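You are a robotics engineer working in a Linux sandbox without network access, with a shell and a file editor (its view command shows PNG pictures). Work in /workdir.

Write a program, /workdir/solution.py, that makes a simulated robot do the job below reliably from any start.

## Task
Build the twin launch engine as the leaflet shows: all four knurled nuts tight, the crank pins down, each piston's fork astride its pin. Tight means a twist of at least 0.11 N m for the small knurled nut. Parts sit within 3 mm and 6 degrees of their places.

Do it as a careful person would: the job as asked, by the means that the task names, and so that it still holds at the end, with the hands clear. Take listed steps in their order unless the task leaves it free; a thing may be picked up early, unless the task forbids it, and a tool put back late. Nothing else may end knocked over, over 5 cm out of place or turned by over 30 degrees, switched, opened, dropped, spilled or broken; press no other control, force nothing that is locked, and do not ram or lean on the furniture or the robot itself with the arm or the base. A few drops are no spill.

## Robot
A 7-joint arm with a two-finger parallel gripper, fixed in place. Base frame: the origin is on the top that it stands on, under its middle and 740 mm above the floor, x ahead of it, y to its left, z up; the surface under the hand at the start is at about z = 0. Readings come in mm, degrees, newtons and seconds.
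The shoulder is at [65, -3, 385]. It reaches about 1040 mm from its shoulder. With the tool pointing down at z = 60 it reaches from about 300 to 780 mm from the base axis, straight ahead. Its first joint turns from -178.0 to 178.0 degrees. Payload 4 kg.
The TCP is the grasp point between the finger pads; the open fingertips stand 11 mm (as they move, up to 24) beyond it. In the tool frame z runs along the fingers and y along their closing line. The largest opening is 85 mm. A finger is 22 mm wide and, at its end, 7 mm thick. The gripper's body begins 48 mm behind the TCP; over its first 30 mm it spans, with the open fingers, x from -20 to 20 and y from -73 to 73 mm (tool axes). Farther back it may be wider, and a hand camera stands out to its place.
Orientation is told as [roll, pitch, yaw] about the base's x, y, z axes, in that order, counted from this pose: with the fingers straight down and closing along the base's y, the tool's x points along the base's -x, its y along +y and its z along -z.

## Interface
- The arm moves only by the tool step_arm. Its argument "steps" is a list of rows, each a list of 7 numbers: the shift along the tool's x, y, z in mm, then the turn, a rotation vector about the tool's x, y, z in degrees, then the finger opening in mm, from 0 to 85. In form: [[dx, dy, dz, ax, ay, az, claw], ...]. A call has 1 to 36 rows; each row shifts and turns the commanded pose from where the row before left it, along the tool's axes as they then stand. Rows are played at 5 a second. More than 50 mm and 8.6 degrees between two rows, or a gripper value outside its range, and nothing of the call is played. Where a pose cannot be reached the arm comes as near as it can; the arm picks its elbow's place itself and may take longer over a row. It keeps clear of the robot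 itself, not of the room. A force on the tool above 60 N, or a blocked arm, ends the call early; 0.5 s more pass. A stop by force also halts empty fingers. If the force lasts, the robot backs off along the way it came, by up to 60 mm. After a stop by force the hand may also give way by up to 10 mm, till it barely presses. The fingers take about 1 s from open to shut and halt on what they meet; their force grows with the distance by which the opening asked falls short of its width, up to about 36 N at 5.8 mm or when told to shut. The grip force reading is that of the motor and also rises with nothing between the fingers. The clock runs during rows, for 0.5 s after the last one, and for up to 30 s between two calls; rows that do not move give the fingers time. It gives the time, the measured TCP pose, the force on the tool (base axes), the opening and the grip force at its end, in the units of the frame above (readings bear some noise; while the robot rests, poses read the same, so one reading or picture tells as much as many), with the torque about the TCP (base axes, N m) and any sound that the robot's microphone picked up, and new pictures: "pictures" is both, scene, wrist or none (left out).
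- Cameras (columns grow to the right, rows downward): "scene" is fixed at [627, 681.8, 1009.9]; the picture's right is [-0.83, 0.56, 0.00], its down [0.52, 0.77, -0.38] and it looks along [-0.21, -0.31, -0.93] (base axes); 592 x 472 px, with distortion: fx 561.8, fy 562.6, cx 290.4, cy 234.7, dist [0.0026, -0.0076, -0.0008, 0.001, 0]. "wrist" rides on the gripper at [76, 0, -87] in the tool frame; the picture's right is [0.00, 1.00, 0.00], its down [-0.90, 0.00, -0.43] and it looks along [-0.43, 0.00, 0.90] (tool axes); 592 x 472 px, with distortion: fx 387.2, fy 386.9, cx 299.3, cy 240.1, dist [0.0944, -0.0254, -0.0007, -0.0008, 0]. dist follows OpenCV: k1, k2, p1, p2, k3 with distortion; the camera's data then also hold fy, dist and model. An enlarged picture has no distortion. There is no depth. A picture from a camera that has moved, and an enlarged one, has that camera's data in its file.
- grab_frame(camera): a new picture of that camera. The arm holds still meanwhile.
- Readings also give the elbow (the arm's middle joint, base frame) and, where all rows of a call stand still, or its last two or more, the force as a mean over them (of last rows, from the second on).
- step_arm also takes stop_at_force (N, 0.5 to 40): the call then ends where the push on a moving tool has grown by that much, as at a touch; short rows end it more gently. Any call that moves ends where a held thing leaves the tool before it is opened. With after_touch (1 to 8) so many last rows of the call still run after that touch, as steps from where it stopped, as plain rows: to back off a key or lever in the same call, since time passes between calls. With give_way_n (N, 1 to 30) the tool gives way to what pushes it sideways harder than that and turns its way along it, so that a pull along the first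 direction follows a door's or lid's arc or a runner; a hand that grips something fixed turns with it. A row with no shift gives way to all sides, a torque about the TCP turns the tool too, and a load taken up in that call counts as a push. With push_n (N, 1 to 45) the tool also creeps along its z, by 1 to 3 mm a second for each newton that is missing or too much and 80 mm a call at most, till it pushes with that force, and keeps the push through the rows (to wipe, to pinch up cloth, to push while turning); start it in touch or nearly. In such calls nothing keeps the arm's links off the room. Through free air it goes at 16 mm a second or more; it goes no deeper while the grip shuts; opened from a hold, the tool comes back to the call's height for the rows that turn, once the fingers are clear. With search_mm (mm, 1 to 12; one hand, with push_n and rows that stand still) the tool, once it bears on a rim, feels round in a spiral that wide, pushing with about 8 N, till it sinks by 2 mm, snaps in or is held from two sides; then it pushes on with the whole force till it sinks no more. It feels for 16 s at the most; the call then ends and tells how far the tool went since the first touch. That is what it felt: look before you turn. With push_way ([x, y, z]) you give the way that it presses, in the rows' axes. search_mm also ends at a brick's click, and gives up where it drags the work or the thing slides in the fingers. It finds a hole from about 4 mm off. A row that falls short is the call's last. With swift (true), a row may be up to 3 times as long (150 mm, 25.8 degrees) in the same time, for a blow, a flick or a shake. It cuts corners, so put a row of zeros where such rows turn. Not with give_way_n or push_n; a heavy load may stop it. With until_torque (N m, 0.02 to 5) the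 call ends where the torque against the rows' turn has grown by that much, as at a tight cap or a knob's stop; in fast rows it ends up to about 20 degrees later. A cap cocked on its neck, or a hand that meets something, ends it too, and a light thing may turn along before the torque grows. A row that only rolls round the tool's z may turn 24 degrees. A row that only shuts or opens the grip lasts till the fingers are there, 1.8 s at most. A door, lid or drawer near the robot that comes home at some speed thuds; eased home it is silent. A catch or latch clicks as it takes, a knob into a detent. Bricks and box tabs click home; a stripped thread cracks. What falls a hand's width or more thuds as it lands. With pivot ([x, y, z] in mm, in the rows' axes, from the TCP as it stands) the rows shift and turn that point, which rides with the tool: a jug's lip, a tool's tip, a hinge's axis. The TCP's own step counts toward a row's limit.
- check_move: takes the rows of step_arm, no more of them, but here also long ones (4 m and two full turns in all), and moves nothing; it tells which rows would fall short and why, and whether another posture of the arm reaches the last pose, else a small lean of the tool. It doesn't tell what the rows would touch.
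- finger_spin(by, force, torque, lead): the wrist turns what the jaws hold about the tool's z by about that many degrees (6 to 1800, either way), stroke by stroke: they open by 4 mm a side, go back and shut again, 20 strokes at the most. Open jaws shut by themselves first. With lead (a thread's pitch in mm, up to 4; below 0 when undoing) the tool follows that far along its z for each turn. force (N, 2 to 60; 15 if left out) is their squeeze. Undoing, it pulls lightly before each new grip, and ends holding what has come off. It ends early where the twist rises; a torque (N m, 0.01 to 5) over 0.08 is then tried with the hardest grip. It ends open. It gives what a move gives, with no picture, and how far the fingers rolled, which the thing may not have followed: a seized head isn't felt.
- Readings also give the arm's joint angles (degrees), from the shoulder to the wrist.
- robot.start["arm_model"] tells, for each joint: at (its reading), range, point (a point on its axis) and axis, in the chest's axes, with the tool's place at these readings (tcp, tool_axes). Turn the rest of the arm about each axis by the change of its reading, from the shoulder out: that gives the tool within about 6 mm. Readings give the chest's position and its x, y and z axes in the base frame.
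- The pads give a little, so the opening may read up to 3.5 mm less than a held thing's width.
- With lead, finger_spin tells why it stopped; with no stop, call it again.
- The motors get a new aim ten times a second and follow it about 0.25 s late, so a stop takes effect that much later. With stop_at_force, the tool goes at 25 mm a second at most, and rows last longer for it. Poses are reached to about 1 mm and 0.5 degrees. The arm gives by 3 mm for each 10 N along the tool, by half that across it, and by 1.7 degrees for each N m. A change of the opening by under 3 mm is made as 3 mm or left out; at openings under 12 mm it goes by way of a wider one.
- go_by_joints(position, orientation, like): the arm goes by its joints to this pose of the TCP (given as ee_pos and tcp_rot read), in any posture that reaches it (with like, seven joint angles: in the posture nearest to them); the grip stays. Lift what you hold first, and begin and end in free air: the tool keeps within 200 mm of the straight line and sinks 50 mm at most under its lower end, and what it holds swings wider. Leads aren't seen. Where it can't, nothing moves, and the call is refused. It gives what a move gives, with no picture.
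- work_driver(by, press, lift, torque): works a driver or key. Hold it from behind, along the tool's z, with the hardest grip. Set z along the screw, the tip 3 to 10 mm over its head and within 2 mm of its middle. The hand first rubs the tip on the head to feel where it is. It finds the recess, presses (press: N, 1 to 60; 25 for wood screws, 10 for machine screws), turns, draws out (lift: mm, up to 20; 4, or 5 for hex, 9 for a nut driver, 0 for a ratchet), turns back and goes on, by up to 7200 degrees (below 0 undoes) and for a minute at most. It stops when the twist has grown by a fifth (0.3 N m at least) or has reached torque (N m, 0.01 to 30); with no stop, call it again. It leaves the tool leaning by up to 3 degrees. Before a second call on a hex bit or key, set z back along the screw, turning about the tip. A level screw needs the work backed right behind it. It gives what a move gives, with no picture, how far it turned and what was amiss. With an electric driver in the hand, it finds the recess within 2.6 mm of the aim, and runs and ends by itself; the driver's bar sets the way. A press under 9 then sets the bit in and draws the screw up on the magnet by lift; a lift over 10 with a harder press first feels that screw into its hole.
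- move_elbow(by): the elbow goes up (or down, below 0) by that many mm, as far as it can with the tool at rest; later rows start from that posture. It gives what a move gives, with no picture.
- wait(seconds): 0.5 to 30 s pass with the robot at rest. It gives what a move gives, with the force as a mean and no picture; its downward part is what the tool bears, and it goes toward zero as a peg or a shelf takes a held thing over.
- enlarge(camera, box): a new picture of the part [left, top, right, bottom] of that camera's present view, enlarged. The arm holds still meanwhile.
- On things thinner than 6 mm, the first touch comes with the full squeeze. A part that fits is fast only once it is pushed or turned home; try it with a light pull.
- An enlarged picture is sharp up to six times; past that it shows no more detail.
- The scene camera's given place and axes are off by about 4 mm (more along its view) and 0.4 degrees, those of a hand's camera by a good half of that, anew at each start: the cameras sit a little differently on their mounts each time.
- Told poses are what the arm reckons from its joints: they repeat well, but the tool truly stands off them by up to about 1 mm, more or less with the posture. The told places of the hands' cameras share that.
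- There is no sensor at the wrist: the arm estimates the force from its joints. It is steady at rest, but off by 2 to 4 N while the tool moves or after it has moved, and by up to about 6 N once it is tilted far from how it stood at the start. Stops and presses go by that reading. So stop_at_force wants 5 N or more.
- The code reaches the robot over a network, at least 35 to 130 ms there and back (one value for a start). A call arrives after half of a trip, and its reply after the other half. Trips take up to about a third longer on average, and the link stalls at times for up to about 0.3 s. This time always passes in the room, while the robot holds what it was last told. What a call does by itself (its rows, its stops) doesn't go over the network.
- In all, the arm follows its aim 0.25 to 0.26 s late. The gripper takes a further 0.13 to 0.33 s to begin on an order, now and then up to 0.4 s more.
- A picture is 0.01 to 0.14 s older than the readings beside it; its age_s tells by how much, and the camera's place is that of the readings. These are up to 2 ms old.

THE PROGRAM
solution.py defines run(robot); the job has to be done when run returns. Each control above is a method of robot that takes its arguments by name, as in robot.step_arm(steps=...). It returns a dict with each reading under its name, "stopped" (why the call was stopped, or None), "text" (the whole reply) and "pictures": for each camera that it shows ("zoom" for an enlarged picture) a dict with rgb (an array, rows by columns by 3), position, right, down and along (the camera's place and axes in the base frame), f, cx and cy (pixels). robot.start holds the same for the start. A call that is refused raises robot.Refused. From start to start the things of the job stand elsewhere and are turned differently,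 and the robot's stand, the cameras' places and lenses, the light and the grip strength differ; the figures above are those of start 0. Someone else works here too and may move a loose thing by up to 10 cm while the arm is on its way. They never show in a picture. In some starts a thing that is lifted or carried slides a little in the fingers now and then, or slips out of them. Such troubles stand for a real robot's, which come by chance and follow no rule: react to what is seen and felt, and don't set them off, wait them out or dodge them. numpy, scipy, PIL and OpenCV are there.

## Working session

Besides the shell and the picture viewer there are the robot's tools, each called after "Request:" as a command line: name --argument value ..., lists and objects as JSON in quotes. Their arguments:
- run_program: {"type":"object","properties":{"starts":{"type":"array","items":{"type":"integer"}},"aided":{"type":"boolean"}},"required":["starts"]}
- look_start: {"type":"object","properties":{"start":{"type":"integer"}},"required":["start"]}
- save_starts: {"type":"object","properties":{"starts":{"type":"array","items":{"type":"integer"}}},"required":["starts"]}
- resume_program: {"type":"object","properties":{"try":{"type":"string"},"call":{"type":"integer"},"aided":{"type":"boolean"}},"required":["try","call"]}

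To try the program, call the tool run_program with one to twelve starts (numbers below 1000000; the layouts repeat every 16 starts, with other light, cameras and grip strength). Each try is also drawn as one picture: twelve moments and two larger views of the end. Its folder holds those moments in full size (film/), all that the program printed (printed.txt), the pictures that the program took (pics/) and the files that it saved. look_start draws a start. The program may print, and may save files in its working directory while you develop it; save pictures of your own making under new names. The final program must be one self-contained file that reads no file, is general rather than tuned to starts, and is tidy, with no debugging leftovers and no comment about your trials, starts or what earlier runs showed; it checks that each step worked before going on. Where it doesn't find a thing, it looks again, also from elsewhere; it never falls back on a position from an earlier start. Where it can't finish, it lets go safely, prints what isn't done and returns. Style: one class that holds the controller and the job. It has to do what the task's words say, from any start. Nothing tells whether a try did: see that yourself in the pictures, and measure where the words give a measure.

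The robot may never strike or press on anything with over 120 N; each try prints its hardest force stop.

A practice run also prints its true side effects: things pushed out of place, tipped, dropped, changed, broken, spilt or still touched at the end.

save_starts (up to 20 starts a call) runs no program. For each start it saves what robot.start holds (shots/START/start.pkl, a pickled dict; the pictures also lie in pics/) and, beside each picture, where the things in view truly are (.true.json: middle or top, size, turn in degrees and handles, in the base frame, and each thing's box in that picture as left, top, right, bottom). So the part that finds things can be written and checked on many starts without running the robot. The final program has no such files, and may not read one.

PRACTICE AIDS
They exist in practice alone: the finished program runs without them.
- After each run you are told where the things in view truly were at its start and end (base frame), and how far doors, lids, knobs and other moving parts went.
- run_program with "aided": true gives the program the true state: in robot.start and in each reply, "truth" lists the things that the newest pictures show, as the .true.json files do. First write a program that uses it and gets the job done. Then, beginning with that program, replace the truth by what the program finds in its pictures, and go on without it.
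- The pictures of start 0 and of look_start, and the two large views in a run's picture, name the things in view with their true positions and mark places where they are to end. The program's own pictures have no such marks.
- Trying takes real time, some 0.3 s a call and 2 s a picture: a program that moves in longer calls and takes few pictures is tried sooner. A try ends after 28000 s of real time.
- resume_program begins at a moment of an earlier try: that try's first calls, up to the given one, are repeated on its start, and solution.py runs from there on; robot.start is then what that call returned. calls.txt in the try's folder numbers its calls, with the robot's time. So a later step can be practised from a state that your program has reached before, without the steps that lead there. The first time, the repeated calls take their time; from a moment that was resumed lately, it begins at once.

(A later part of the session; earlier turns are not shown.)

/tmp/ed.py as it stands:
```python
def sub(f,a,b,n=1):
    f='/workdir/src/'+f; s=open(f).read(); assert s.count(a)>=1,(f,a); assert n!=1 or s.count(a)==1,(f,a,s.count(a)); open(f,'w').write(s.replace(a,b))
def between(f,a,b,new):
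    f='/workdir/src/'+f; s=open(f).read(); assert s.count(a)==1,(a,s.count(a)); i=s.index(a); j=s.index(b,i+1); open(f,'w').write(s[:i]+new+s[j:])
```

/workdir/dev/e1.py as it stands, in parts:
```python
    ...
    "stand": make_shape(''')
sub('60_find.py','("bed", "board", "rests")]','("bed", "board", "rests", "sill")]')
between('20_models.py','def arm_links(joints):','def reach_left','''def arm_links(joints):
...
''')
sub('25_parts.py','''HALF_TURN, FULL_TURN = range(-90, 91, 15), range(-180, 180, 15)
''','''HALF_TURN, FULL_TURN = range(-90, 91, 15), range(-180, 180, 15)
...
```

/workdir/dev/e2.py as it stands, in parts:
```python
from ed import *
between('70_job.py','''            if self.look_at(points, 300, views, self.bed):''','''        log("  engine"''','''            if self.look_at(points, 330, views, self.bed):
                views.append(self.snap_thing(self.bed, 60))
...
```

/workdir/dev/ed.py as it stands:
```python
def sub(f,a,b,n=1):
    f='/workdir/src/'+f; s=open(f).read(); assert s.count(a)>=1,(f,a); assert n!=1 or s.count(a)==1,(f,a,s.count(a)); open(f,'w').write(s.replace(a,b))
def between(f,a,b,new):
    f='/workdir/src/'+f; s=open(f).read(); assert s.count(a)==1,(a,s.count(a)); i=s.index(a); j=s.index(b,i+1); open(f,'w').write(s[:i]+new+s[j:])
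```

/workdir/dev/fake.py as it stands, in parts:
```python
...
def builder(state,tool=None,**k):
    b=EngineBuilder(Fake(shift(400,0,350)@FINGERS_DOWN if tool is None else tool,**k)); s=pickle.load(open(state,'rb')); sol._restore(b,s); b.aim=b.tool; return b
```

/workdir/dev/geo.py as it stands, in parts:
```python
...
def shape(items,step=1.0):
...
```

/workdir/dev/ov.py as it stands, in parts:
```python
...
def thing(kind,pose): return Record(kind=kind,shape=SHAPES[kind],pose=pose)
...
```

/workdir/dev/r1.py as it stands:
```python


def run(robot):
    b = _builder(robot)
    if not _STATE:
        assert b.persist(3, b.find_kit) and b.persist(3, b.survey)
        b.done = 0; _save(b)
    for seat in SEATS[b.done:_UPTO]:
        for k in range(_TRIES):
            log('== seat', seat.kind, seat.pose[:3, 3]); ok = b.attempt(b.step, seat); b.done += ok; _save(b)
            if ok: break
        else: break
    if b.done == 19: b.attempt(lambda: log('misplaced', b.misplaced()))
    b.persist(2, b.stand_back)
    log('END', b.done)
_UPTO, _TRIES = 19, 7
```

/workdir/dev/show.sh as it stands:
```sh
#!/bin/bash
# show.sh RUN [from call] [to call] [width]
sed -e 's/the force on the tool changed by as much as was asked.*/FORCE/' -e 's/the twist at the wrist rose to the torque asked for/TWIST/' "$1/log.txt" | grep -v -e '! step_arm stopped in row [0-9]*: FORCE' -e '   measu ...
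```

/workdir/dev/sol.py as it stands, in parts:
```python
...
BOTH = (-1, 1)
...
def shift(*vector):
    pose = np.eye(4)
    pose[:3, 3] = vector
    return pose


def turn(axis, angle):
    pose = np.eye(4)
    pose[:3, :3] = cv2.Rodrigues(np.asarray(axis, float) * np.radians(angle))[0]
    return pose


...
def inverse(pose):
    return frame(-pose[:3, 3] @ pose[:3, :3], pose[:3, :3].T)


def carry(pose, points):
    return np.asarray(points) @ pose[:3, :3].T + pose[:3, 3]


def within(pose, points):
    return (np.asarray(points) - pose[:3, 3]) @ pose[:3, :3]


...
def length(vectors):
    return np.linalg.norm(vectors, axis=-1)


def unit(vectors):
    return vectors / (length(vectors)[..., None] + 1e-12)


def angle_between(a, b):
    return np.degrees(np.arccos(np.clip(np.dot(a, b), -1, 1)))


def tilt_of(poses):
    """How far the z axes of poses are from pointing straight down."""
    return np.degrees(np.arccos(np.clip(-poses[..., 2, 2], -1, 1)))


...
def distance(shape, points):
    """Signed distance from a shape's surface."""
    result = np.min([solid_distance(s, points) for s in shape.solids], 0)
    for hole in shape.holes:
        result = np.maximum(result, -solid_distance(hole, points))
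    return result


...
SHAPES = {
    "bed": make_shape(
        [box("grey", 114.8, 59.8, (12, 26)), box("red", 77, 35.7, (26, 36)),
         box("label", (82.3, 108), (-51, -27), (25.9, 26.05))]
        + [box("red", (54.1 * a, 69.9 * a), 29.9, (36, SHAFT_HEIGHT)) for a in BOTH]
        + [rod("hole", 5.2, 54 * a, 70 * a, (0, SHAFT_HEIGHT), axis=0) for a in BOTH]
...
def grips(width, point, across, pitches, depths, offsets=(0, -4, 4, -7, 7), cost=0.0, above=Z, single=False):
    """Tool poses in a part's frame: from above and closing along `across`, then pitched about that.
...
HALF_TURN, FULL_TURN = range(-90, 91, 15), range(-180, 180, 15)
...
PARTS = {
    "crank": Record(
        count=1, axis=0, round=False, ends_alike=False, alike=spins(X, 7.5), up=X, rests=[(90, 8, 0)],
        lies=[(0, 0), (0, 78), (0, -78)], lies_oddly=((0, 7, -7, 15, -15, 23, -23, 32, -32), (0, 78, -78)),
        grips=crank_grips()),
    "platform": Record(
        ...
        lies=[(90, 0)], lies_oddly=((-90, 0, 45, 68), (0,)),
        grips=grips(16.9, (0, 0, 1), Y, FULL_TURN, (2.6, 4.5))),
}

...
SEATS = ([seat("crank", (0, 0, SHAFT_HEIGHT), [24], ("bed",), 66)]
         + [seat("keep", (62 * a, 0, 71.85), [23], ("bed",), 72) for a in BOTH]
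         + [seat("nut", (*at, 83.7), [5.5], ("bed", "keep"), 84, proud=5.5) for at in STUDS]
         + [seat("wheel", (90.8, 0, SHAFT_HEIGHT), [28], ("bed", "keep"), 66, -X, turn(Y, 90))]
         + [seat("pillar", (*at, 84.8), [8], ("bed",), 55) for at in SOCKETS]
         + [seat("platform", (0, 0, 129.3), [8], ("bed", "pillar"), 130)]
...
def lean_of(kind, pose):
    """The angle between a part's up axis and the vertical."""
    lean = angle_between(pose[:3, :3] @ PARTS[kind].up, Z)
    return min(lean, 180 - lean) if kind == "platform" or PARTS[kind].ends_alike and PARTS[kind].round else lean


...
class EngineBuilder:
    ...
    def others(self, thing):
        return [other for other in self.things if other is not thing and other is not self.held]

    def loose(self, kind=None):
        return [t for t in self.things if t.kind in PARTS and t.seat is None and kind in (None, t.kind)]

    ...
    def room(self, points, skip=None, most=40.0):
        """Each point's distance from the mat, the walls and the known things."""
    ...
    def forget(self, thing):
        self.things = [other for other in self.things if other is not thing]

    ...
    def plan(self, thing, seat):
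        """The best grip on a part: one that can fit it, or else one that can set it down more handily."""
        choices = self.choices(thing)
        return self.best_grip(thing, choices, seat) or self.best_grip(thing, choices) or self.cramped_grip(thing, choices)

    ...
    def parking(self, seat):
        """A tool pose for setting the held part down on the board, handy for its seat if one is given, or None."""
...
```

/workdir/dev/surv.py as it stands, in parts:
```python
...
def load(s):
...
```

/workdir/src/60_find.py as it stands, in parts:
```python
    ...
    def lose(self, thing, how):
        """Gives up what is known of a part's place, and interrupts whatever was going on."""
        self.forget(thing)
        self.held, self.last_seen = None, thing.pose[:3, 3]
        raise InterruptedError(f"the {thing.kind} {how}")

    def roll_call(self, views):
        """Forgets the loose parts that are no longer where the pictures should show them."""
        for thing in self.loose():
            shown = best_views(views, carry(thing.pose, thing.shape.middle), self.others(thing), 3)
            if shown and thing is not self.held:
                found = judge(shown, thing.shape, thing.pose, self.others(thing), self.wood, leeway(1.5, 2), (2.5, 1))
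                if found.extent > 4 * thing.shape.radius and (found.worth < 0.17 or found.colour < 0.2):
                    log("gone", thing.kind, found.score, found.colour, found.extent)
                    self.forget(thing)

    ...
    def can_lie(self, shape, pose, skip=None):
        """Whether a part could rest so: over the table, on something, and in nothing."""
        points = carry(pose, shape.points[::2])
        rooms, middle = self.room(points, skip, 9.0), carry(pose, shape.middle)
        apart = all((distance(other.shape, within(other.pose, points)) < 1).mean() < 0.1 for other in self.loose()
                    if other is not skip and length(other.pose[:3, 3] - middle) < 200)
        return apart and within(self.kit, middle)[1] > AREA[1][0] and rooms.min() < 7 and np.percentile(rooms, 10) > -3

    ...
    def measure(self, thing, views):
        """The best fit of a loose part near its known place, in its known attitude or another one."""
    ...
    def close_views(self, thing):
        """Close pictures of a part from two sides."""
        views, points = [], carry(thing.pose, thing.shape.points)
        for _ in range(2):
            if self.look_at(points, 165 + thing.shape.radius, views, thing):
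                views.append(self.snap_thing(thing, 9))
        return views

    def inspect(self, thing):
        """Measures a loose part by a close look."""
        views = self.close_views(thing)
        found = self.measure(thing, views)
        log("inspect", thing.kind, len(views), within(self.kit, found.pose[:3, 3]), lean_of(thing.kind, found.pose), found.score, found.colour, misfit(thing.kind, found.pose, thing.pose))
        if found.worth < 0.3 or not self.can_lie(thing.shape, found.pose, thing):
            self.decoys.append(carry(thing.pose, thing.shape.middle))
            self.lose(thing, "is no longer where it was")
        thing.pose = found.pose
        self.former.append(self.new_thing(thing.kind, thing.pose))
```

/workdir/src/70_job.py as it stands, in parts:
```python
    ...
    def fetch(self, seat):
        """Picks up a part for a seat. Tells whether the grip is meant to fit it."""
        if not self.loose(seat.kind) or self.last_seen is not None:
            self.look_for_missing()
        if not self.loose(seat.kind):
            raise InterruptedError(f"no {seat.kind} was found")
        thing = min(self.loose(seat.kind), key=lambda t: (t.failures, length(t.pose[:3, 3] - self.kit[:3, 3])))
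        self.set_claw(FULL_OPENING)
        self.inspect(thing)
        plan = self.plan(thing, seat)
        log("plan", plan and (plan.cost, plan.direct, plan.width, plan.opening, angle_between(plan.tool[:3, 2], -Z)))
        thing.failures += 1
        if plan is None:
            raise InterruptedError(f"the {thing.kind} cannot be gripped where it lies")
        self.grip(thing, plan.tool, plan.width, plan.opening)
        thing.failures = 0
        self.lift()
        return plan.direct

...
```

```bash
cd /workdir; export OMP_NUM_THREADS=1 OPENBLAS_NUM_THREADS=1; cd dev; cat > /tmp/e.py <<'E'
from ed import *
sub('25_parts.py','''        grips=grips(16.9, (0, 0, 1), Y, FULL_TURN, (2.6, 4.5))),''','''        grips=grips(16.9, (0, 0, 1), Y, FULL_TURN, (2.6, 4.5))
        + grips(16.9, (0, 0, 1), Y, (-165, 165), (0.5, -0.5), (0, -2, 2), 0.5)),''')
E
PYTHONPATH=. python /tmp/e.py; cd ..; dev/build.sh dev/r1.py; cd dev; cat > t_rest.py <<'E'
import sys,time
from fake import *
import sol
from scipy.spatial import ConvexHull
def stable(kind):
    sh=SHAPES[kind]; pts=sh.edges; com=sh.skin.mean(0)
    if PARTS[kind].round: com[:2]=0
    hull=ConvexHull(pts); eq=hull.equations
    h=-(eq[:,:3]@com+eq[:,3]); out=[]
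    for i in np.argsort(h):
        n=eq[i,:3]; foot=com+h[i]*n
        if (eq[:,:3]@foot+eq[:,3]).max()<1e-3:
            key=np.array([np.hypot(*n[:2]),0,n[2]]) if PARTS[kind].round else np.array([abs(n[0]),abs(n[1]),n[2]]) if kind!='crank' else n
            if PARTS[kind].ends_alike and PARTS[kind].round or kind=='platform': key[2]=abs(key[2])
            if all(angle_between(key,k)>12 for k in out): out.append(key)
    return out
def rest(kind,n,at,yaw,b):
    ax=np.cross(n,-Z); R=turn(unit(ax) if length(ax)>1e-6 else X,angle_between(n,-Z))
    p=turn(Z,yaw)@R; e=carry(p,SHAPES[kind].edges)
    return b.kit@shift(at[0]-e[:,0].mean(),at[1]-e[:,1].mean(),at[2]-e[:,2].min())@p
run='../runs/047_start74/'
import glob
states={}
for f in sorted(glob.glob(run+'state_*.pkl')):
    states[pickle.load(open(f,'rb'))['done']]=f
first={s.kind:i for i,s in reversed(list(enumerate(SEATS)))}
for kind in sys.argv[1:]:
    for n in stable(kind):
        for at,yaw in (((-120,-140,12),20),((130,-75,12),110)):
            b=builder(states[first[kind]]); seat=SEATS[first[kind]]
            t=b.loose(kind)[0]
            for o in b.loose():
                if o is not t and length(within(b.kit,o.pose[:3,3])[:2]-at[:2])<SHAPES[kind].radius+o.shape.radius+10: b.forget(o)
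            t.pose=rest(kind,n,at,yaw,b); trail=['%.0f'%lean_of(kind,t.pose)]; t0=time.time()
            if b.room(carry(t.pose,t.shape.points),t).min()<-1: print(kind,n.round(2),at,'collides'); continue
            for k in range(4):
                p=b.plan(t,seat)
                if p is None: trail.append('NO PLAN'); break
                if p.direct: trail.append('direct(%.0f)'%tilt_of(p.tool)); break
                b.held,b.grasp,b.width,b.tool=t,inverse(p.tool)@t.pose,p.width,p.tool; b.opening=p.width
                tool=b.parking(seat); b.held=None
                if tool is None: trail.append('NO PARK'); break
                t.pose=tool@b.grasp; l=lean_of(kind,t.pose)
                dn=-t.pose[2,:3]
                cands=[]
                for m in stable(kind):
                    if PARTS[kind].round:
                        for s in ((1,-1) if PARTS[kind].ends_alike else (1,)): cands.append(np.r_[unit(dn[:2]+1e-9)*m[0],m[2]*s])
                    elif kind=='crank': cands.append(m)
                    else: cands+=[m*(a,c,s) for a in BOTH for c in BOTH for s in ((1,-1) if kind=='platform' else (1,))]
                m=min(cands,key=lambda m:angle_between(m,dn)); mid=t.shape.middle
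                t.pose=t.pose@shift(*mid)@turn(unit(np.cross(m,dn)),angle_between(m,dn))@shift(*-mid)
                t.pose[2,3]+=12-carry(t.pose,t.shape.edges)[:,2].min()
                trail.append('pick(%.0f,w%.0f)->set(%.0f) lean %.0f->%.0f'%(tilt_of(p.tool),p.width,tilt_of(tool),l,lean_of(kind,t.pose)))
            print(kind,n.round(2),at,' ; '.join(trail),'%.0fs'%(time.time()-t0),flush=True)
E
(timeout 560 python t_rest.py nut head cylinder > /tmp/a.txt 2>&1 &  timeout 560 python t_rest.py keep pillar piston wheel platform crank > /tmp/b.txt 2>&1; wait); cat /tmp/a.txt /tmp/b.txt
```

```text
nut [0. 0. 1.] (-120, -140, 12) 180 ; pick(15,w17)->set(55) lean 110->90 ; direct(30) 89s
nut [0. 0. 1.] (130, -75, 12) 180 ; pick(15,w17)->set(55) lean 110->90 ; direct(45) 101s
nut [ 0.  0. -1.] (-120, -140, 12) 0 ; direct(0) 0s
nut [ 0.  0. -1.] (130, -75, 12) 0 ; direct(0) 3s
nut [1. 0. 0.] (-120, -140, 12) 90 ; direct(30) 6s
nut [1. 0. 0.] (130, -75, 12) 90 ; direct(15) 8s
head [ 0.  0. -1.] (-120, -140, 12) 0 ; direct(0) 2s
head [ 0.  0. -1.] (130, -75, 12) 0 ; direct(0) 3s
head [0. 0. 1.] (-120, -140, 12) 180 ; pick(0,w38)->set(60) lean 120->135 ; pick(15,w38)->set(30) lean 90->90 ; direct(30) 229s
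keep [ 0.  0. -1.] (-120, -140, 12) 0 ; direct(0) 0s
keep [ 0.  0. -1.] (130, -75, 12) 0 ; direct(0) 3s
keep [1. 0. 0.] (-120, -140, 12) 90 ; direct(45) 2s
keep [1. 0. 0.] (130, -75, 12) 90 ; pick(15,w58)->set(45) lean 30->0 ; direct(0) 44s
keep [0. 0. 1.] (-120, -140, 12) 180 ; pick(15,w58)->set(55) lean 110->90 ; pick(15,w58)->set(45) lean 30->0 ; direct(0) 73s
keep [0. 0. 1.] (130, -75, 12) 180 ; pick(15,w58)->set(55) lean 110->90 ; pick(15,w58)->set(45) lean 30->0 ; direct(0) 83s
keep [0.54 0.   0.84] (-120, -140, 12) 148 ; pick(13,w58)->set(40) lean 95->90 ; direct(45) 39s
keep [0.54 0.   0.84] (130, -75, 12) 148 ; pick(2,w58)->set(50) lean 100->90 ; direct(45) 44s
keep [0. 1. 0.] (-120, -140, 12) 90 ; direct(30) 4s
keep [0. 1. 0.] (130, -75, 12) 90 ; direct(45) 9s
pillar [1. 0. 0.] (-120, -140, 12) collides
pillar [1. 0. 0.] (130, -75, 12) collides
pillar [0. 0. 1.] (-120, -140, 12) 0 ; direct(0) 1s
pillar [0. 0. 1.] (130, -75, 12) 0 ; direct(0) 1s
piston [ 1.    0.   -0.08] (-120, -140, 12) collides
piston [ 1.    0.   -0.08] (130, -75, 12) collides
piston [ 0.    1.   -0.02] (-120, -140, 12) 89 ; direct(29) 4s
piston [ 0.    1.   -0.02] (130, -75, 12) 89 ; direct(29) 5s
piston [ 0.53  0.85 -0.01] (-120, -140, 12) 89 ; pick(16,w8)->set(0) lean 90->89 ; direct(59) 74s
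piston [ 0.53  0.85 -0.01] (130, -75, 12) collides
piston [ 0.25  0.97 -0.01] (-120, -140, 12) 90 ; pick(28,w8)->set(20) lean 87->89 ; direct(59) 91s
piston [ 0.25  0.97 -0.01] (130, -75, 12) 90 ; pick(15,w8)->set(0) lean 90->89 ; direct(59) 50s
piston [ 0.  0. -1.] (-120, -140, 12) 0 ; direct(0) 0s
piston [ 0.  0. -1.] (130, -75, 12) 0 ; direct(0) 0s
piston [0. 0. 1.] (-120, -140, 12) 180 ; NO PLAN 0s
piston [0. 0. 1.] (130, -75, 12) 180 ; NO PLAN 0s
```

```bash
cd /workdir/dev; export OMP_NUM_THREADS=1 OPENBLAS_NUM_THREADS=1; sed -i 's/((-120,-140,12),20),((130,-75,12),110)/((-260,-140,12),20),((270,-60,12),110)/' t_rest.py; (nohup python t_rest.py cylinder wheel platform crank pillar head > /tmp/b.txt 2>&1 &) ; cd ..; grep -n -A40 "slip" runs/047_start67/log.txt | tail -48 | cut -c1-190
```

```text
324-855|1234   guide 0.43 1423.28 [0.01 0.12 0.00]
325-858|1237   hand 8.00 0.53 0.90 (0 0 0) [-0.05 0.01 -0.08] [-0.00 -0.05 -0.07]
326-859|1237   guide 0.43 1418.86 [-0.12 -0.06 0.00]
327-864|1242   hand 8.00 0.67 0.89 (0 0 0) [0.48 0.07 0.24] [-0.03 0.33 0.00]
328-865|1243   guide 0.42 952.30 [0.35 -0.10 0.00]
329-869|1253    ! step_arm stopped in row 5: the force on the tool changed by as much as was asked; the commanded pose now lies on the row's line, as far along as the tool got
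330-869|1253   stop [0.41 -0.12 -2.67] (-0.50 -0.90 3.00)
331-870|1257   home piston 2.67 [0.61 -0.62 -2.67] (-1.00 -0.90 12.30)
332-875|1262   guide 0.39 1108.06 [0.18 0.04 0.00]
333-875|1262   sits 0.60 0.76 [-0.33 0.24 1.26] 1.33 0.23 0.60 0.60 104.71
334-875|1262 == seat piston [24.0 0.00 48.0]
335-882|1267   measure (0.59)
336-882|1267 inspect piston 2 [284.9 49.6 11.76] 0.07 0.59 0.96 (0.81 0.01)
--
377:980|1392   slip 0.00 20.00 [98.0 -28.1 251.8]
378:980|1392 TROUBLE the head slipped out of the fingers
379-980|1392 == seat head [24.0 0.00 172.3]
380-997|1413 found head [-23.6 -0.34 183.7] 0.35 0.43 0.86
381-1004|1422   measure (0.54 0.44 0.54 0.54 0.54 0.54)
382-1004|1422 inspect head 2 [-23.1 -0.40 172.7] 0.00 0.54 0.93 (0.68 0.35)
383-1004|1505 plan None
384-1004|1505 TROUBLE the head cannot be gripped where it lies
385-1004|1505 == seat head [24.0 0.00 172.3]
386-1011|1518   measure (0.61 0.46 0.54 0.60 0.61 0.61)
387-1011|1518 inspect head 2 [-23.2 -0.40 172.8] 0.00 0.61 0.89 (0.12 0.00)
388-1011|1590 plan None
389-1011|1590 TROUBLE the head cannot be gripped where it lies
390-1011|1590 == seat head [24.0 0.00 172.3]
391-1018|1601   measure (0.61 0.51 0.61 0.61 0.61 0.61)
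392-1018|1601 inspect head 2 [-23.2 -0.30 172.9] 0.00 0.61 0.78 (0.16 0.00)
393-1018|1648 plan None
394-1018|1648 TROUBLE the head cannot be gripped where it lies
395-1018|1648 == seat head [24.0 0.00 172.3]
396-1025|1661   measure (0.61 0.46 0.60 0.61 0.61 0.61)
397-1025|1662 inspect head 2 [-23.2 -0.27 173.0] 0.00 0.61 0.87 (0.11 0.00)
398-1025|1710 plan None
399-1025|1710 TROUBLE the head cannot be gripped where it lies
400-1025|1710 == seat head [24.0 0.00 172.3]
401-1032|1722   measure (0.61 0.49 0.62 0.60 0.58 0.61)
402-1032|1722 inspect head 2 [-23.1 -0.41 172.8] 0.00 0.61 0.84 (0.28 0.00)
403-1032|1765 plan None
404-1032|1765 TROUBLE the head cannot be gripped where it lies
405-1032|1765 == seat head [24.0 0.00 172.3]
406-1039|1776   measure (0.61 0.46 0.62 0.61 0.58 0.62)
407-1039|1776 inspect head 2 [-23.1 -0.51 172.9] 0.00 0.62 0.88 (0.14 0.00)
408-1039|1818 plan None
409-1039|1818 TROUBLE the head cannot be gripped where it lies
410-1040|1825 END 18
```

```bash
cd /workdir; cat src/35_search.py; cat dev/ov.py
```

```text
# ---------------------------------------------------------------- searching

CELL = 2.0
AREA = np.arange(-600, 601, CELL), np.arange(-222, 351, CELL)
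GROUND, ENGINE_LEVELS = (18,), (36, 52, 68, 84, 140, 184)


def colours_at(view, points):
    """The picture's colours at points in space, and which of the points are in it."""
    pixels = project(view, points)
    at = np.clip(np.round(pixels), 0, view.size - 1).astype(int)
    return view.rgb[at[..., 1], at[..., 0]].astype(np.float32) + 4, inside(view, pixels)


def find_leaflet(views, kit):
    """The leaflet's pose: the one with paper just inside its border and the green mat outside."""
    borders = [carry(LEAFLET_SLOPE, np.vstack([grid(spread(200, 25), [-gap], [0]),
                                               grid([-213 - gap, 213 + gap], np.arange(10, 200, 20), [0])]))
               for gap in (8, -8)]
    best = np.array([0, 220, 0])
    for reach, step in (((180, 90, 36), (9, 6, 2)), ((10, 8, 3), (2, 2, 0.5))):
        trials = best + grid(*[np.arange(-r, r + 0.1, s) for r, s in zip(reach, step)])
        axes = Rotation.from_euler("z", trials[:, 2:], degrees=True).as_matrix().transpose(0, 2, 1)
        outer, inner = (carry(kit, border @ axes + trials[:, None] * (1, 1, 0)) for border in borders)
        score = 0
        for view in views:
            (outside, shown), (paper, also) = colours_at(view, outer), colours_at(view, inner)
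            contrast = np.log(paper / outside)
            greener = np.minimum(contrast[..., 0] - contrast[..., 1], contrast[..., 0] / 2)
            score += (np.clip(greener / 0.1, -1, 1) * (shown & also)).sum(1)
        best = trials[score >= score.max() - 1].mean(0)
    return kit @ shift(*best[:2], 0) @ turn(Z, best[2])


def wood_colour(views, kit):
    points = carry(kit, grid(np.arange(-350, 351, 10), np.arange(-180, -60, 10), [BOARD_TOP]))
    return np.median(np.vstack([colours[shown] for colours, shown in (colours_at(v, points) for v in views)]), 0)


def tints(colours, wood):
    """How much yellower and how much redder than the board's wood the colours are."""
    red, green, blue = np.moveaxis(np.log(colours / wood), -1, 0)
    return green - blue, red - green


def colour_match(views, shape, pose, blockers, wood):
    """How well the pictures bear out the colours of a shape at a pose, from 0 to 1."""
    looks = {"brass": lambda yellow, red: np.minimum(yellow / 0.25, 3 - red / 0.2),
             "red": lambda yellow, red: red / 0.4,
             "stave": lambda yellow, red: red / 0.2,
             "steel": lambda yellow, red: np.minimum(2 - yellow / 0.2, 3 - np.abs(red) / 0.15)}
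    agreed = {colour: [] for colour in looks}
    for view in views:
        points, eye = carry(pose, shape.skin), within(pose, view.pose[:3, 3])
        colours, shown = colours_at(view, points)
        shown &= (shape.normals @ unit(eye) > 0.25) & (colours[:, 1] < 255)
        shown &= ~hidden(shape, shape.skin, eye) & ~blocked(view, points, blockers)
        for colour, look in looks.items():
            agreed[colour] += list(np.clip(look(*tints(colours[shown & (shape.colours == colour)], wood)), 0, 1))
    return min([np.mean(values) for values in agreed.values() if len(values) > 12], default=0.5)


def loose_edges(view, things):
    """The picture's strong edges that belong to none of the known things, and where these hide it."""
    edges = np.uint8(length(view.tensor) > max(0.5, 5 * view.noise) ** 2)
    cover = np.zeros_like(edges)
    for thing in [*things, *view.blockers]:
        scale = min(pixels_per_mm(view, carry(thing.pose, thing.shape.middle)), view.f / view.pose[2, 3] * 1.3)
        solids = thing.shape.solids
        if thing.kind in ("board", "bed"):
            solids = [solid for solid in solids if solid.colour == "label"]
            for pixel in project(view, seen_edges(view, thing.shape, thing.pose, ())[0]).astype(int):
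                cv2.circle(edges, pixel, int(2.5 * scale + 1), 0, -1)
        for solid in solids:
            points = carry(thing.pose, solid_edges(solid, solid.half[:2].max() / 3)[0])
            points = points[within(view.pose, points)[:, 2] > 10]
            if len(points):
                hull = cv2.convexHull(np.clip(project(view, points), -9000, 9000).astype(np.int32))
                margin = 8 if thing.kind in ("hand", "leaflet", "stand") else 2.2
                cv2.polylines(cover, [hull], True, 1, int(2 * margin * scale) + 1)
                cv2.fillConvexPoly(cover, hull, 1)
    return edges * (1 - cover), cover


def chart(views, things, kit, wood, levels):
    """Maps of the work area at some heights: unexplained edges that all views show, and what none shows.

    The lowest one also shows the cloth.
    """
    cells = carry(kit, grid(levels, *AREA)[:, [1, 2, 0]])
    least, total, yellow, seen = np.ones(len(cells)), *np.zeros((3, len(cells)))
    for view in views:
        pixels = project(view, cells)
        shown = np.flatnonzero(inside(view, pixels))
        if len(shown):
            edges, cover = loose_edges(view, things)
            column, row = pixels[shown].astype(int).T
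            blur = 3.5 * pixels_per_mm(view, cells[shown].mean(0))
            density, covered = (cv2.GaussianBlur(np.float32(layer), (0, 0), blur)[row, column]
                                for layer in (edges, cover))
            shown, density = shown[covered < 0.4], density[covered < 0.4] * blur / 8
            least[shown] = np.minimum(least[shown], density)
            total[shown] += density
            yellow[shown] += tints(colours_at(view, cells[shown] - 12 * Z)[0], wood)[0]
            seen[shown] += 1
    least, total, yellow, seen = (layer.reshape(len(levels), len(AREA[0]), -1) for layer in (least, total, yellow, seen))
    busy = np.sqrt(least * total / np.maximum(seen, 1))
    labels, _ = ndimage.label(ndimage.binary_opening(yellow[0] > 0.3 * seen[0], np.ones((7, 7))))
    cloth = (labels > 0) & (np.bincount(labels.ravel())[labels] * CELL ** 2 > 5000)
    busy[:, ndimage.binary_dilation(ndimage.binary_fill_holes(cloth), iterations=3)] = 0
    busy -= ndimage.grey_opening(busy, (1, int(220 / CELL), 1))
    return Record(levels=np.array(levels), busy=busy, unseen=seen == 0, cloth=cloth)


def cell_of(points):
    return tuple(np.clip(np.round((points[..., k] - AREA[k][0]) / CELL), 0, len(AREA[k]) - 1).astype(int)
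                 for k in (0, 1))


def spots_in(area):
    """The places, in the kit's frame, where the maps show something: on the ground (z = 0) or the engine."""
    spots = np.zeros((0, 3))
    for height, busy in zip((0, *area.levels[1:]), area.busy):
        smooth, cells = ndimage.gaussian_filter(busy, 2.5).ravel(), grid(*AREA, [height])
        possible = (np.abs(cells[:, :2]) < (140, 90)).all(1) | (height == 0)
        for number in sorted(np.flatnonzero(possible & (smooth > 0.075)), key=lambda n: -smooth[n]):
            if (length((spots - cells[number]) * (1, 1, 2)) > 21).all():
                spots = np.vstack([spots, cells[number]])
    return spots


@lru_cache(None)
def attitudes(kind, odd):
    """How a part may lie, plainly or also oddly: poses with its middle over the origin and its foot at 0."""
    part, shape = PARTS[kind], SHAPES[kind]
    lengthwise = frame((0, 0, 0), np.roll(np.eye(3), -part.axis, 0)) if part.axis != 1 else turn(Z, -90)
    poses = []
    for pitch, roll in itertools.product(*part.lies_oddly) if odd else part.lies:
        span = 180 if part.ends_alike and pitch == 0 and roll % 180 == 0 else 360
        reach = shape.radius * (np.cos(np.radians(pitch)) if part.round else 1)
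        for yaw in np.linspace(0, span, int(np.radians(span) * reach / 4.5) + 1, endpoint=False):
            pose = turn(Z, yaw) @ turn(Y, -pitch) @ turn(X, roll) @ lengthwise @ shift(*-shape.middle)
            poses.append(shift(0, 0, -carry(pose, shape.edges)[:, 2].min()) @ pose)
    return np.array(poses)


def best_views(views, point, things, count):
    """The views that show a place, the most unlike ones first."""
    around = point + grid([-12, 12], [-12, 12], [0])
    rated = [(view, (inside(view, project(view, around), 12) & ~blocked(view, around, things)).mean())
             for view in views if inside(view, project(view, point))]
    chosen = []
    while rated and len(chosen) < count:
        ways = [unit(view.pose[:3, 3] - point) for view in chosen]
        worth = [share * min([length(unit(view.pose[:3, 3] - point) - way) + 0.05 for way in ways] + [0.5])
                 for view, share in rated]
        chosen.append(rated.pop(int(np.argmax(worth)))[0])
    return chosen


def covers(area, kind, poses, places):
    """Which poses of a part, at which places, lie on what the maps show."""
    shape, strides = SHAPES[kind], (len(AREA[1]), 1)
    marks = shape.edges[np.argsort(shape.edges[:, PARTS[kind].axis], kind="stable")]
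    marks = 0.2 * shape.middle + 0.8 * marks[np.linspace(0, len(marks) - 1, 14).astype(int)]
    marks = marks @ poses[:, :3, :3].transpose(0, 2, 1) + poses[:, None, :3, 3]
    level = np.abs(marks[..., 2:] + (places[0, 2] or BOARD_TOP) - area.levels).argmin(-1)
    at = (level * area.cloth.size + np.round(marks[..., :2] / CELL).astype(int) @ strides
          + np.dot(strides, cell_of(places))[:, None, None])
    filled = np.minimum(area.busy.take(at, mode="clip").astype(np.float32) / 0.06, 1)
    return (filled.mean(2) > 0.45) & (np.maximum(filled, area.unseen.take(at, mode="clip")).mean(2) > 0.82)


def likely_poses(views, kind, spot, area, things, kit, odd):
    """The poses of a part near a spot that a quick look favours, each with its rough score.

    The part lies on the ground there, or has its middle at the spot's height if that is above 0.
    """
    shape, poses = SHAPES[kind], attitudes(kind, odd)
    if spot[2]:
        poses, levels = np.array([shift(*-carry(pose, shape.middle)) @ pose for pose in poses]), (-5, 0, 5)
    else:
        ground = height_under(things, carry(kit, spot + grid([-20, 0, 20], [-20, 0, 20], [0])))
        levels = np.linspace(ground.min(), ground.max(), 1 + int((np.ptp(ground) + 3) / (6 if odd else 12)))
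    cells = grid(*[np.arange(-21, 22, 3.0 if shape.radius > 20 else 2.0)] * 2, [0])
    cells = cells[length(cells) < (22 if area else 10)]
    fits = covers(area, kind, poses, spot + cells) if area else np.ones((len(cells), len(poses)), bool)
    if not fits.any():
        return []
    offsets = np.vstack([cells[fits.any(1)] + level * Z for level in levels]) @ kit[:3, :3].T
    poses = kit @ shift(*spot) @ poses[fits.any(0)]
    views = best_views(views, carry(kit, spot if spot[2] else spot + 20 * Z), things, 3)
    scores = sweep(views, shape, poses, offsets, 1.6, 50)
    return list(zip(np.sort(scores.max(1))[::-1], best_of(scores, poses, offsets, 3 if area else 5)))


def height_under(things, points):
    """The height of the board, bed or mat at the points."""
    heights = np.zeros(len(points))
    for thing in things:
        for solid in thing.shape.solids[:2] if thing.kind in ("board", "bed") else ():
            local = within(thing.pose @ solid.pose, points)
            over = (np.abs(local[:, :2]) < solid.half[:2]).all(1)
            heights[over] = np.maximum(heights[over], solid.pose[2, 3] + solid.half[2])
    return heights


def judge(views, shape, pose, things, wood, prior, reaches):
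    """A fit, with its worth by edges and colours."""
    found = fit(views, shape, pose, things, prior, reaches)
    found.colour = colour_match(views, shape, found.pose, things, wood)
    found.worth = found.score * min(1.0, 0.45 + found.colour)
    return found
import sys, json, glob, pickle; sys.path.insert(0,'/workdir/dev')
from mont import mont
from sol import *
np.set_printoptions(precision=2, suppress=True, linewidth=200)
def thing(kind,pose): return Record(kind=kind,shape=SHAPES[kind],pose=pose)
def draw(v, things, up=1, blockers=(), col=(255,0,255)):
    im=cv2.resize(v.rgb,None,fx=up,fy=up,interpolation=cv2.INTER_CUBIC)
    for t in things:
        p,w,s=outline(t.shape,within(t.pose,v.pose[:3,3])); p=carry(t.pose,p[0][s[0]])
        p=p[within(v.pose,p)[:,2]>5]
        if len(blockers): p=p[~blocked(v,p,[b for b in blockers if b is not t])]
        q=project(v,p); q=q[inside(v,q,0)]
        q=np.round((q+.5)*up-.5).astype(int); im[q[:,1],q[:,0]]=col
    return im
def crop(v,im,point,half,up=1):
    c=(project(v,np.asarray(point,float))+.5)*up; return cv2.getRectSubPix(im,(2*half,2*half),tuple(map(float,c)))
def loadpic(run,n):
    f=glob.glob(f'{run}/pics/{n:03d}_zoom.png')[0]; d=json.load(open(f[:-4]+'.json')); d['rgb']=cv2.imread(f)[...,::-1].copy(); return d
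def views_of(run,calls,b,opening=85):
    import re
    P=sorted(int(re.search(r'(\d+)_zoom',f).group(1)) for f in glob.glob(run+'/pics/*_zoom.png'))
    E=[int(l.split()[0]) for l in open(run+'/calls.txt') if 'enlarge' in l]; E=E[len(E)-len(P):]; out=[]
    for c in calls:
        if c in E:
            v=make_view(loadpic(run,P[E.index(c)]),b.mount); v.tool=v.told@inverse(CAMERA); v.blockers=[Record(kind='hand',shape=hand_shape(round(opening)),pose=v.tool)]; out.append(v)
    return out
```

```bash
cd /workdir/dev; cat > /tmp/e.py <<'E'
from ed import *
sub('60_find.py','''        apart = all((distance(other.shape, within(other.pose, points)) < 1).mean() < 0.1 for other in self.loose()
                    if other is not skip and length(other.pose[:3, 3] - middle) < 200)
''','''        rivals = [t for t in self.others(skip) if t.shape is shape or t.kind in PARTS and t.seat is None]
        apart = all((distance(rival.shape, within(rival.pose, points)) < 1).mean() < 0.1 for rival in rivals)
''')
sub('70_job.py','''        if plan is None:
            raise InterruptedError(f"the {thing.kind} cannot be gripped where it lies")
''','''        if plan is None:
            self.barred = []
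            if thing.failures > 2:
                self.doubt(thing, "cannot be gripped where it lies")
            raise InterruptedError(f"the {thing.kind} cannot be gripped where it lies")
''')
sub('60_find.py','''            self.decoys.append(carry(thing.pose, thing.shape.middle))
            self.lose(thing, "is no longer where it was")
''','''            self.doubt(thing, "is no longer where it was")
''')
sub('60_find.py','''    def roll_call(self, views):''','''    def doubt(self, thing, why):
        """Loses a part, and trusts its place less when it is searched for."""
        self.decoys.append(carry(thing.pose, thing.shape.middle))
        self.lose(thing, why)

    def roll_call(self, views):''')
sub('60_find.py','''        views = self.close_views(thing)
        found = self.measure(thing, views)
''','''        views = self.close_views(thing)
        if not views:
            raise InterruptedError(f"the camera could not be brought to the {thing.kind}")
        found = self.measure(thing, views)
''')
E
PYTHONPATH=. python /tmp/e.py; cd ..; grep -H "slip" runs/03[2-9]_*/log.txt runs/047*/log.txt | grep -v TROUBLE | cut -c1-120; dev/show.sh runs/047_start69 755 865 210 | head -90
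```

```text
runs/034_start16/log.txt:72|180   slip 0.00 17.10 [1.45 2.34 117.5]
runs/034_start27/log.txt:712|1464   slip 0.00 21.80 [-314.0 -172.2 128.2]
runs/034_start27/log.txt:1288|2360   slip 0.00 20.50 [195.8 48.9 26.8]
runs/034_start30/log.txt:70|163   slip 13.60 24.10 [-0.47 -3.33 133.1]
runs/036_start37/log.txt:69|165   slip 0.00 21.20 [-13.07 -139.0 133.1]
runs/036_start38/log.txt:111|204   slip 45.20 1.20 [-344.4 -66.0 38.3]
runs/036_start45/log.txt:763|1458   slip 0.00 11.20 [239.2 14.18 123.1]
runs/036_start45/log.txt:831|1513   slip 24.30 1.10 [157.3 10.59 125.0]
runs/036_start45/log.txt:1048|1704   slip 0.00 22.60 [197.3 106.0 126.6]
runs/039_start58/log.txt:963|1627   slip 0.00 19.00 [382.2 -99.1 171.8]
runs/039_start60/log.txt:643|1154   slip 6.70 40.00 [-156.1 -43.6 83.4]
runs/039_start60/log.txt:820|1325   slip 44.40 1.40 [-261.6 57.0 167.9]
runs/039_start60/log.txt:1051|1588   slip 0.00 23.80 [147.6 -62.3 25.1]
runs/047_start67/log.txt:743|1119   slip 0.00 18.30 [302.7 -137.8 113.1]
runs/047_start67/log.txt:777|1157   slip 7.60 1.20 [305.3 -137.5 133.0]
runs/047_start67/log.txt:980|1392   slip 0.00 20.00 [98.0 -28.1 251.8]
runs/047_start74/log.txt:708|1122   slip 45.60 0.90 [-262.0 57.8 44.9]
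runs/047_start74/log.txt:851|1276   slip 0.00 23.90 [193.0 48.9 36.0]
763 inspect cylinder 2 [194.1 136.7 19.59] 90.01 0.63 0.77 (0.59 0.11)
763 plan (8.95 False 37 49 15.03)
769   pre 0.63 0.70 [-0.09 0.04 0.00]
771   closed 36.50 37 27.60
774   hand 36.50 0.71 0.65 (0 0 0) [0.36 0.57 -0.97] [0.13 0.01 -0.47]
774   park [286.1 -84.7 43.3] 89.99
775    ARMROOM -41.48 [122.0 42.0 83.0 120.0 -33.0 69.0 -110.0]
775   ref 4 [122.0 42.0 83.0 120.0 -33.0 69.0 -110.0] [78.0 37.0 -0.00 87.0 -17.00 61.0 111.0]
775   ref 3 [122.0 42.0 83.0 120.0 -33.0 69.0 -110.0] [100.0 39.0 42.0 104.0 -25.0 65.0 0.00]
775   ref 2 [122.0 42.0 83.0 120.0 -33.0 69.0 -110.0] [111.0 41.0 62.0 112.0 -29.0 67.0 -55.0]
775   ref 1 [122.0 42.0 83.0 120.0 -33.0 69.0 -110.0] [116.0 41.0 73.0 116.0 -31.0 68.0 -82.0]
775   ref 0 [122.0 42.0 83.0 120.0 -33.0 69.0 -110.0] [119.0 42.0 78.0 118.0 -32.0 69.0 -96.0]
776    ARMROOM -40.31 [125.0 43.0 92.0 117.0 -31.0 78.0 -108.0]
776   ref 4 [125.0 43.0 92.0 117.0 -31.0 78.0 -108.0] [78.0 34.0 -0.00 83.0 -16.00 67.0 109.0]
776   ref 3 [125.0 43.0 92.0 117.0 -31.0 78.0 -108.0] [102.0 38.0 46.0 100.0 -23.0 72.0 0.00]
776   ref 2 [125.0 43.0 92.0 117.0 -31.0 78.0 -108.0] [113.0 40.0 69.0 108.0 -27.0 75.0 -54.0]
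776   ref 1 [125.0 43.0 92.0 117.0 -31.0 78.0 -108.0] [119.0 42.0 81.0 113.0 -29.0 76.0 -81.0]
776   ref 0 [125.0 43.0 92.0 117.0 -31.0 78.0 -108.0] [122.0 42.0 86.0 115.0 -30.0 77.0 -95.0]
777    ARMROOM -50.73 [128.0 42.0 101.0 112.0 -28.0 86.0 -108.0]
777   ref 4 [128.0 42.0 101.0 112.0 -28.0 86.0 -108.0] [78.0 37.0 -0.00 87.0 -17.00 61.0 111.0]
777   ref 3 [128.0 42.0 101.0 112.0 -28.0 86.0 -108.0] [103.0 39.0 50.0 99.0 -22.0 74.0 2.00]
777   ref 2 [128.0 42.0 101.0 112.0 -28.0 86.0 -108.0] [116.0 41.0 76.0 105.0 -25.0 80.0 -53.0]
777   ref 1 [128.0 42.0 101.0 112.0 -28.0 86.0 -108.0] [122.0 41.0 88.0 108.0 -26.0 83.0 -80.0]
777   ref 0 [128.0 42.0 101.0 112.0 -28.0 86.0 -108.0] [125.0 42.0 94.0 110.0 -27.0 85.0 -94.0]
777 TROUBLE the arm found no free way
777 == seat cylinder [-24.0 0.00 127.3]
777   park [256.1 -54.7 43.3] 89.99
777   ref 4 [128.0 42.0 101.0 112.0 -28.0 86.0 -108.0] [74.0 34.0 -0.00 91.0 -17.00 60.0 115.0]
777   ref 3 [128.0 42.0 101.0 112.0 -28.0 86.0 -108.0] [101.0 38.0 50.0 101.0 -22.0 73.0 4.00]
777   ref 2 [128.0 42.0 101.0 112.0 -28.0 86.0 -108.0] [115.0 40.0 76.0 107.0 -25.0 80.0 -52.0]
777   ref 1 [128.0 42.0 101.0 112.0 -28.0 86.0 -108.0] [122.0 41.0 88.0 109.0 -26.0 83.0 -80.0]
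777   ref 0 [128.0 42.0 101.0 112.0 -28.0 86.0 -108.0] [125.0 42.0 94.0 110.0 -27.0 85.0 -94.0]
777   ref 4 [128.0 42.0 101.0 112.0 -28.0 86.0 -108.0] [74.0 31.0 -0.00 88.0 -16.00 66.0 113.0]
777   ref 3 [128.0 42.0 101.0 112.0 -28.0 86.0 -108.0] [101.0 37.0 50.0 100.0 -22.0 76.0 3.00]
777   ref 2 [128.0 42.0 101.0 112.0 -28.0 86.0 -108.0] [115.0 39.0 76.0 106.0 -25.0 81.0 -52.0]
777   ref 1 [128.0 42.0 101.0 112.0 -28.0 86.0 -108.0] [122.0 41.0 88.0 109.0 -26.0 84.0 -80.0]
777   ref 0 [128.0 42.0 101.0 112.0 -28.0 86.0 -108.0] [125.0 41.0 94.0 110.0 -27.0 85.0 -94.0]
777   ref 4 [128.0 42.0 101.0 112.0 -28.0 86.0 -108.0] [74.0 34.0 -0.00 91.0 -17.00 60.0 115.0]
777   ref 3 [128.0 42.0 101.0 112.0 -28.0 86.0 -108.0] [101.0 38.0 50.0 101.0 -22.0 73.0 4.00]
777   ref 2 [128.0 42.0 101.0 112.0 -28.0 86.0 -108.0] [115.0 40.0 76.0 107.0 -25.0 80.0 -52.0]
777   ref 1 [128.0 42.0 101.0 112.0 -28.0 86.0 -108.0] [122.0 41.0 88.0 109.0 -26.0 83.0 -80.0]
777   ref 0 [128.0 42.0 101.0 112.0 -28.0 86.0 -108.0] [125.0 42.0 94.0 110.0 -27.0 85.0 -94.0]
778    ARMROOM -47.63 [129.0 43.0 112.0 101.0 -25.0 101.0 -104.0]
778 TROUBLE the arm found no free way
778 == seat cylinder [-24.0 0.00 127.3]
778   park [254.8 -60.3 43.3] 89.99
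778   ref 4 [129.0 43.0 112.0 101.0 -25.0 101.0 -104.0] [74.0 34.0 -0.00 101.0 -22.0 43.0 92.0]
778   ref 3 [129.0 43.0 112.0 101.0 -25.0 101.0 -104.0] [101.0 38.0 56.0 101.0 -23.0 72.0 -6.00]
778   ref 2 [129.0 43.0 112.0 101.0 -25.0 101.0 -104.0] [115.0 41.0 84.0 101.0 -24.0 87.0 -55.0]
778   ref 1 [129.0 43.0 112.0 101.0 -25.0 101.0 -104.0] [122.0 42.0 98.0 101.0 -25.0 94.0 -79.0]
778   ref 0 [129.0 43.0 112.0 101.0 -25.0 101.0 -104.0] [126.0 42.0 105.0 101.0 -25.0 97.0 -91.0]
778 TROUBLE the arm found no free way
778 == seat cylinder [-24.0 0.00 127.3]
778   park [233.9 -55.3 43.3] 89.99
778   ref 4 [129.0 43.0 112.0 101.0 -25.0 101.0 -104.0] [90.0 42.0 0.00 100.0 24.0 40.0 -108.0]
778   ref 3 [129.0 43.0 112.0 101.0 -25.0 101.0 -104.0] [110.0 42.0 56.0 101.0 -1.00 71.0 -106.0]
778   ref 2 [129.0 43.0 112.0 101.0 -25.0 101.0 -104.0] [119.0 43.0 84.0 101.0 -13.00 86.0 -105.0]
778   ref 1 [129.0 43.0 112.0 101.0 -25.0 101.0 -104.0] [124.0 43.0 98.0 101.0 -19.00 93.0 -104.0]
778   ref 0 [129.0 43.0 112.0 101.0 -25.0 101.0 -104.0] [127.0 43.0 105.0 101.0 -22.0 97.0 -104.0]
778   ref 4 [129.0 43.0 112.0 101.0 -25.0 101.0 -104.0] [90.0 39.0 0.00 99.0 22.0 44.0 -106.0]
778   ref 3 [129.0 43.0 112.0 101.0 -25.0 101.0 -104.0] [110.0 41.0 56.0 100.0 -2.00 73.0 -105.0]
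778   ref 2 [129.0 43.0 112.0 101.0 -25.0 101.0 -104.0] [119.0 42.0 84.0 101.0 -13.00 87.0 -104.0]
778   ref 1 [129.0 43.0 112.0 101.0 -25.0 101.0 -104.0] [124.0 42.0 98.0 101.0 -19.00 94.0 -104.0]
778   ref 0 [129.0 43.0 112.0 101.0 -25.0 101.0 -104.0] [127.0 42.0 105.0 101.0 -22.0 97.0 -104.0]
778   ref 4 [129.0 43.0 112.0 101.0 -25.0 101.0 -104.0] [90.0 36.0 0.00 98.0 20.00 48.0 -104.0]
778   ref 3 [129.0 43.0 112.0 101.0 -25.0 101.0 -104.0] [110.0 39.0 56.0 99.0 -2.00 75.0 -104.0]
778   ref 2 [129.0 43.0 112.0 101.0 -25.0 101.0 -104.0] [119.0 41.0 84.0 100.0 -14.00 88.0 -104.0]
778   ref 1 [129.0 43.0 112.0 101.0 -25.0 101.0 -104.0] [124.0 42.0 98.0 101.0 -19.00 94.0 -104.0]
778   ref 0 [129.0 43.0 112.0 101.0 -25.0 101.0 -104.0] [127.0 42.0 105.0 101.0 -22.0 98.0 -104.0]
778   ref 4 [129.0 43.0 112.0 101.0 -25.0 101.0 -104.0] [90.0 42.0 0.00 100.0 24.0 40.0 -108.0]
778   ref 3 [129.0 43.0 112.0 101.0 -25.0 101.0 -104.0] [110.0 42.0 56.0 101.0 -1.00 71.0 -106.0]
778   ref 2 [129.0 43.0 112.0 101.0 -25.0 101.0 -104.0] [119.0 43.0 84.0 101.0 -13.00 86.0 -105.0]
778   ref 1 [129.0 43.0 112.0 101.0 -25.0 101.0 -104.0] [124.0 43.0 98.0 101.0 -19.00 93.0 -104.0]
778   ref 0 [129.0 43.0 112.0 101.0 -25.0 101.0 -104.0] [127.0 43.0 105.0 101.0 -22.0 97.0 -104.0]
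778 TROUBLE the arm found no free way
778 == seat cylinder [-24.0 0.00 127.3]
778   park [284.5 -79.2 43.3] 89.99
778   ref 4 [129.0 43.0 112.0 101.0 -25.0 101.0 -104.0] [80.0 46.0 0.00 83.0 -13.00 61.0 138.0]
778   ref 3 [129.0 43.0 112.0 101.0 -25.0 101.0 -104.0] [104.0 44.0 56.0 92.0 -19.00 81.0 17.00]
778   ref 2 [129.0 43.0 112.0 101.0 -25.0 101.0 -104.0] [117.0 44.0 84.0 97.0 -22.0 91.0 -43.0]
778   ref 1 [129.0 43.0 112.0 101.0 -25.0 101.0 -104.0] [123.0 43.0 98.0 99.0 -23.0 96.0 -73.0]
778   ref 0 [129.0 43.0 112.0 101.0 -25.0 101.0 -104.0] [126.0 43.0 105.0 100.0 -24.0 99.0 -88.0]
778   ref 4 [129.0 43.0 112.0 101.0 -25.0 101.0 -104.0] [80.0 44.0 0.00 82.0 -13.00 65.0 137.0]
778   ref 3 [129.0 43.0 112.0 101.0 -25.0 101.0 -104.0] [104.0 43.0 56.0 91.0 -19.00 83.0 17.00]
778   ref 2 [129.0 43.0 112.0 101.0 -25.0 101.0 -104.0] [117.0 43.0 84.0 96.0 -22.0 92.0 -43.0]
778   ref 1 [129.0 43.0 112.0 101.0 -25.0 101.0 -104.0] [123.0 43.0 98.0 99.0 -23.0 97.0 -73.0]
778   ref 0 [129.0 43.0 112.0 101.0 -25.0 101.0 -104.0] [126.0 43.0 105.0 100.0 -24.0 99.0 -88.0]
778   ref 4 [129.0 43.0 112.0 101.0 -25.0 101.0 -104.0] [80.0 41.0 0.00 79.0 -12.00 71.0 135.0]
778   ref 3 [129.0 43.0 112.0 101.0 -25.0 101.0 -104.0] [104.0 42.0 56.0 90.0 -19.00 86.0 16.00]
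778   ref 2 [129.0 43.0 112.0 101.0 -25.0 101.0 -104.0] [117.0 42.0 84.0 96.0 -22.0 93.0 -44.0]
```

```bash
cd /workdir; grep -E "^77[5-9]\|.*refused" runs/047_start69/log.txt | cut -d' ' -f2- | sort | uniq -c | cut -c1-330; sed -n 764,782p runs/047_start69/calls.txt | cut -c1-260; dev/show.sh runs/047_start69 779 870 170 | grep -v " ref " | head -50
```

```text
     77    ! refused go_by_joints it found no way there; nothing moved
764 1744.4 s step_arm
765 1745.3 s step_arm
766 1752.6 s go_by_joints
767 1753.7 s step_arm
768 1754.8 s wait
769 1755.0 s enlarge
770 1757.7 s step_arm
771 1759.5 s step_arm
772 1761.7 s step_arm
773 1762.8 s wait
774 1762.9 s enlarge
775 1789.5 s step_arm
776 1791.5 s step_arm
777 1794.0 s step_arm
778 1822.9 s step_arm
779 1914.5 s go_by_joints
780 1916.7 s go_by_joints
781 1919.9 s go_by_joints
782 1921.5 s step_arm
784   hand 36.50 0.68 0.65 (0 0 0) [0.03 -0.08 0.19] [-0.03 0.19 0.11]
788 == seat cylinder [-24.0 0.00 127.3]
795 inspect cylinder 2 [299.4 -98.8 31.7] 90.00 0.63 0.92 (1.07 0.21)
795 plan (5.04 True 37 49 30.01)
799   pre 0.71 0.34 [2.02 -1.23 -0.01]
801   closed 36.80 37 27.20
804   hand 36.80 0.73 0.20 (0 0 0) [-0.87 -0.02 0.36] [0.21 -0.11 0.36]
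809   hand 36.80 0.67 0.90 (0 0 0) [0.08 -0.01 0.00] [-0.00 0.03 -0.01]
810   guide 0.73 190.18 [-0.72 0.83 0.00]
813   hand 36.80 0.65 0.88 (0 0 0) [-0.02 0.01 -0.00] [-0.01 -0.02 -0.01]
814   guide 0.68 198.99 [-0.72 0.59 0.00]
818   stop [1.01 0.16 -0.62] (2.90 0.40 3.60)
819   home cylinder 1.09 [0.93 0.06 -0.57] (3.40 0.80 11.20)
824   guide 0.70 340.08 [-0.57 0.66 0.00]
824   sits 0.67 0.79 [0.06 -0.63 1.57] 1.72 0.26 0.67 0.68 648.61
824 == seat cylinder [24.0 0.00 127.3]
835 inspect cylinder 2 [342.2 1.10 13.04] 0.01 0.63 0.83 (0.69 0.35)
835 plan (1.47 True 37 49 0.01)
836 TROUBLE the arm found no free way
836 == seat cylinder [24.0 0.00 127.3]
837 inspect cylinder 0 [342.2 1.10 13.04] 0.01 0.00 0.50 (0.00 0.00)
837 TROUBLE the cylinder is no longer where it was
837 == seat cylinder [24.0 0.00 127.3]
859    ARMROOM -17.51 [92.0 33.0 -2.00 110.0 2.00 37.0 25.0]
860    ARMROOM -30.61 [92.0 29.0 -2.00 109.0 2.00 42.0 25.0]
861    ARMROOM -24.69 [87.0 26.0 -9.00 106.0 5.00 49.0 21.0]
862    ARMROOM -16.26 [84.0 22.0 -14.00 102.0 6.00 56.0 20.00]
863    ARMROOM -16.91 [83.0 19.00 -14.00 97.0 5.00 65.0 21.0]
864    ARMROOM 2.30 [72.0 17.00 -30.0 86.0 9.00 79.0 18.00]
867 inspect cylinder 2 [342.0 1.00 13.43] 0.01 0.67 0.89 (0.90 0.20)
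867 plan (1.46 True 37 49 0.01)
```

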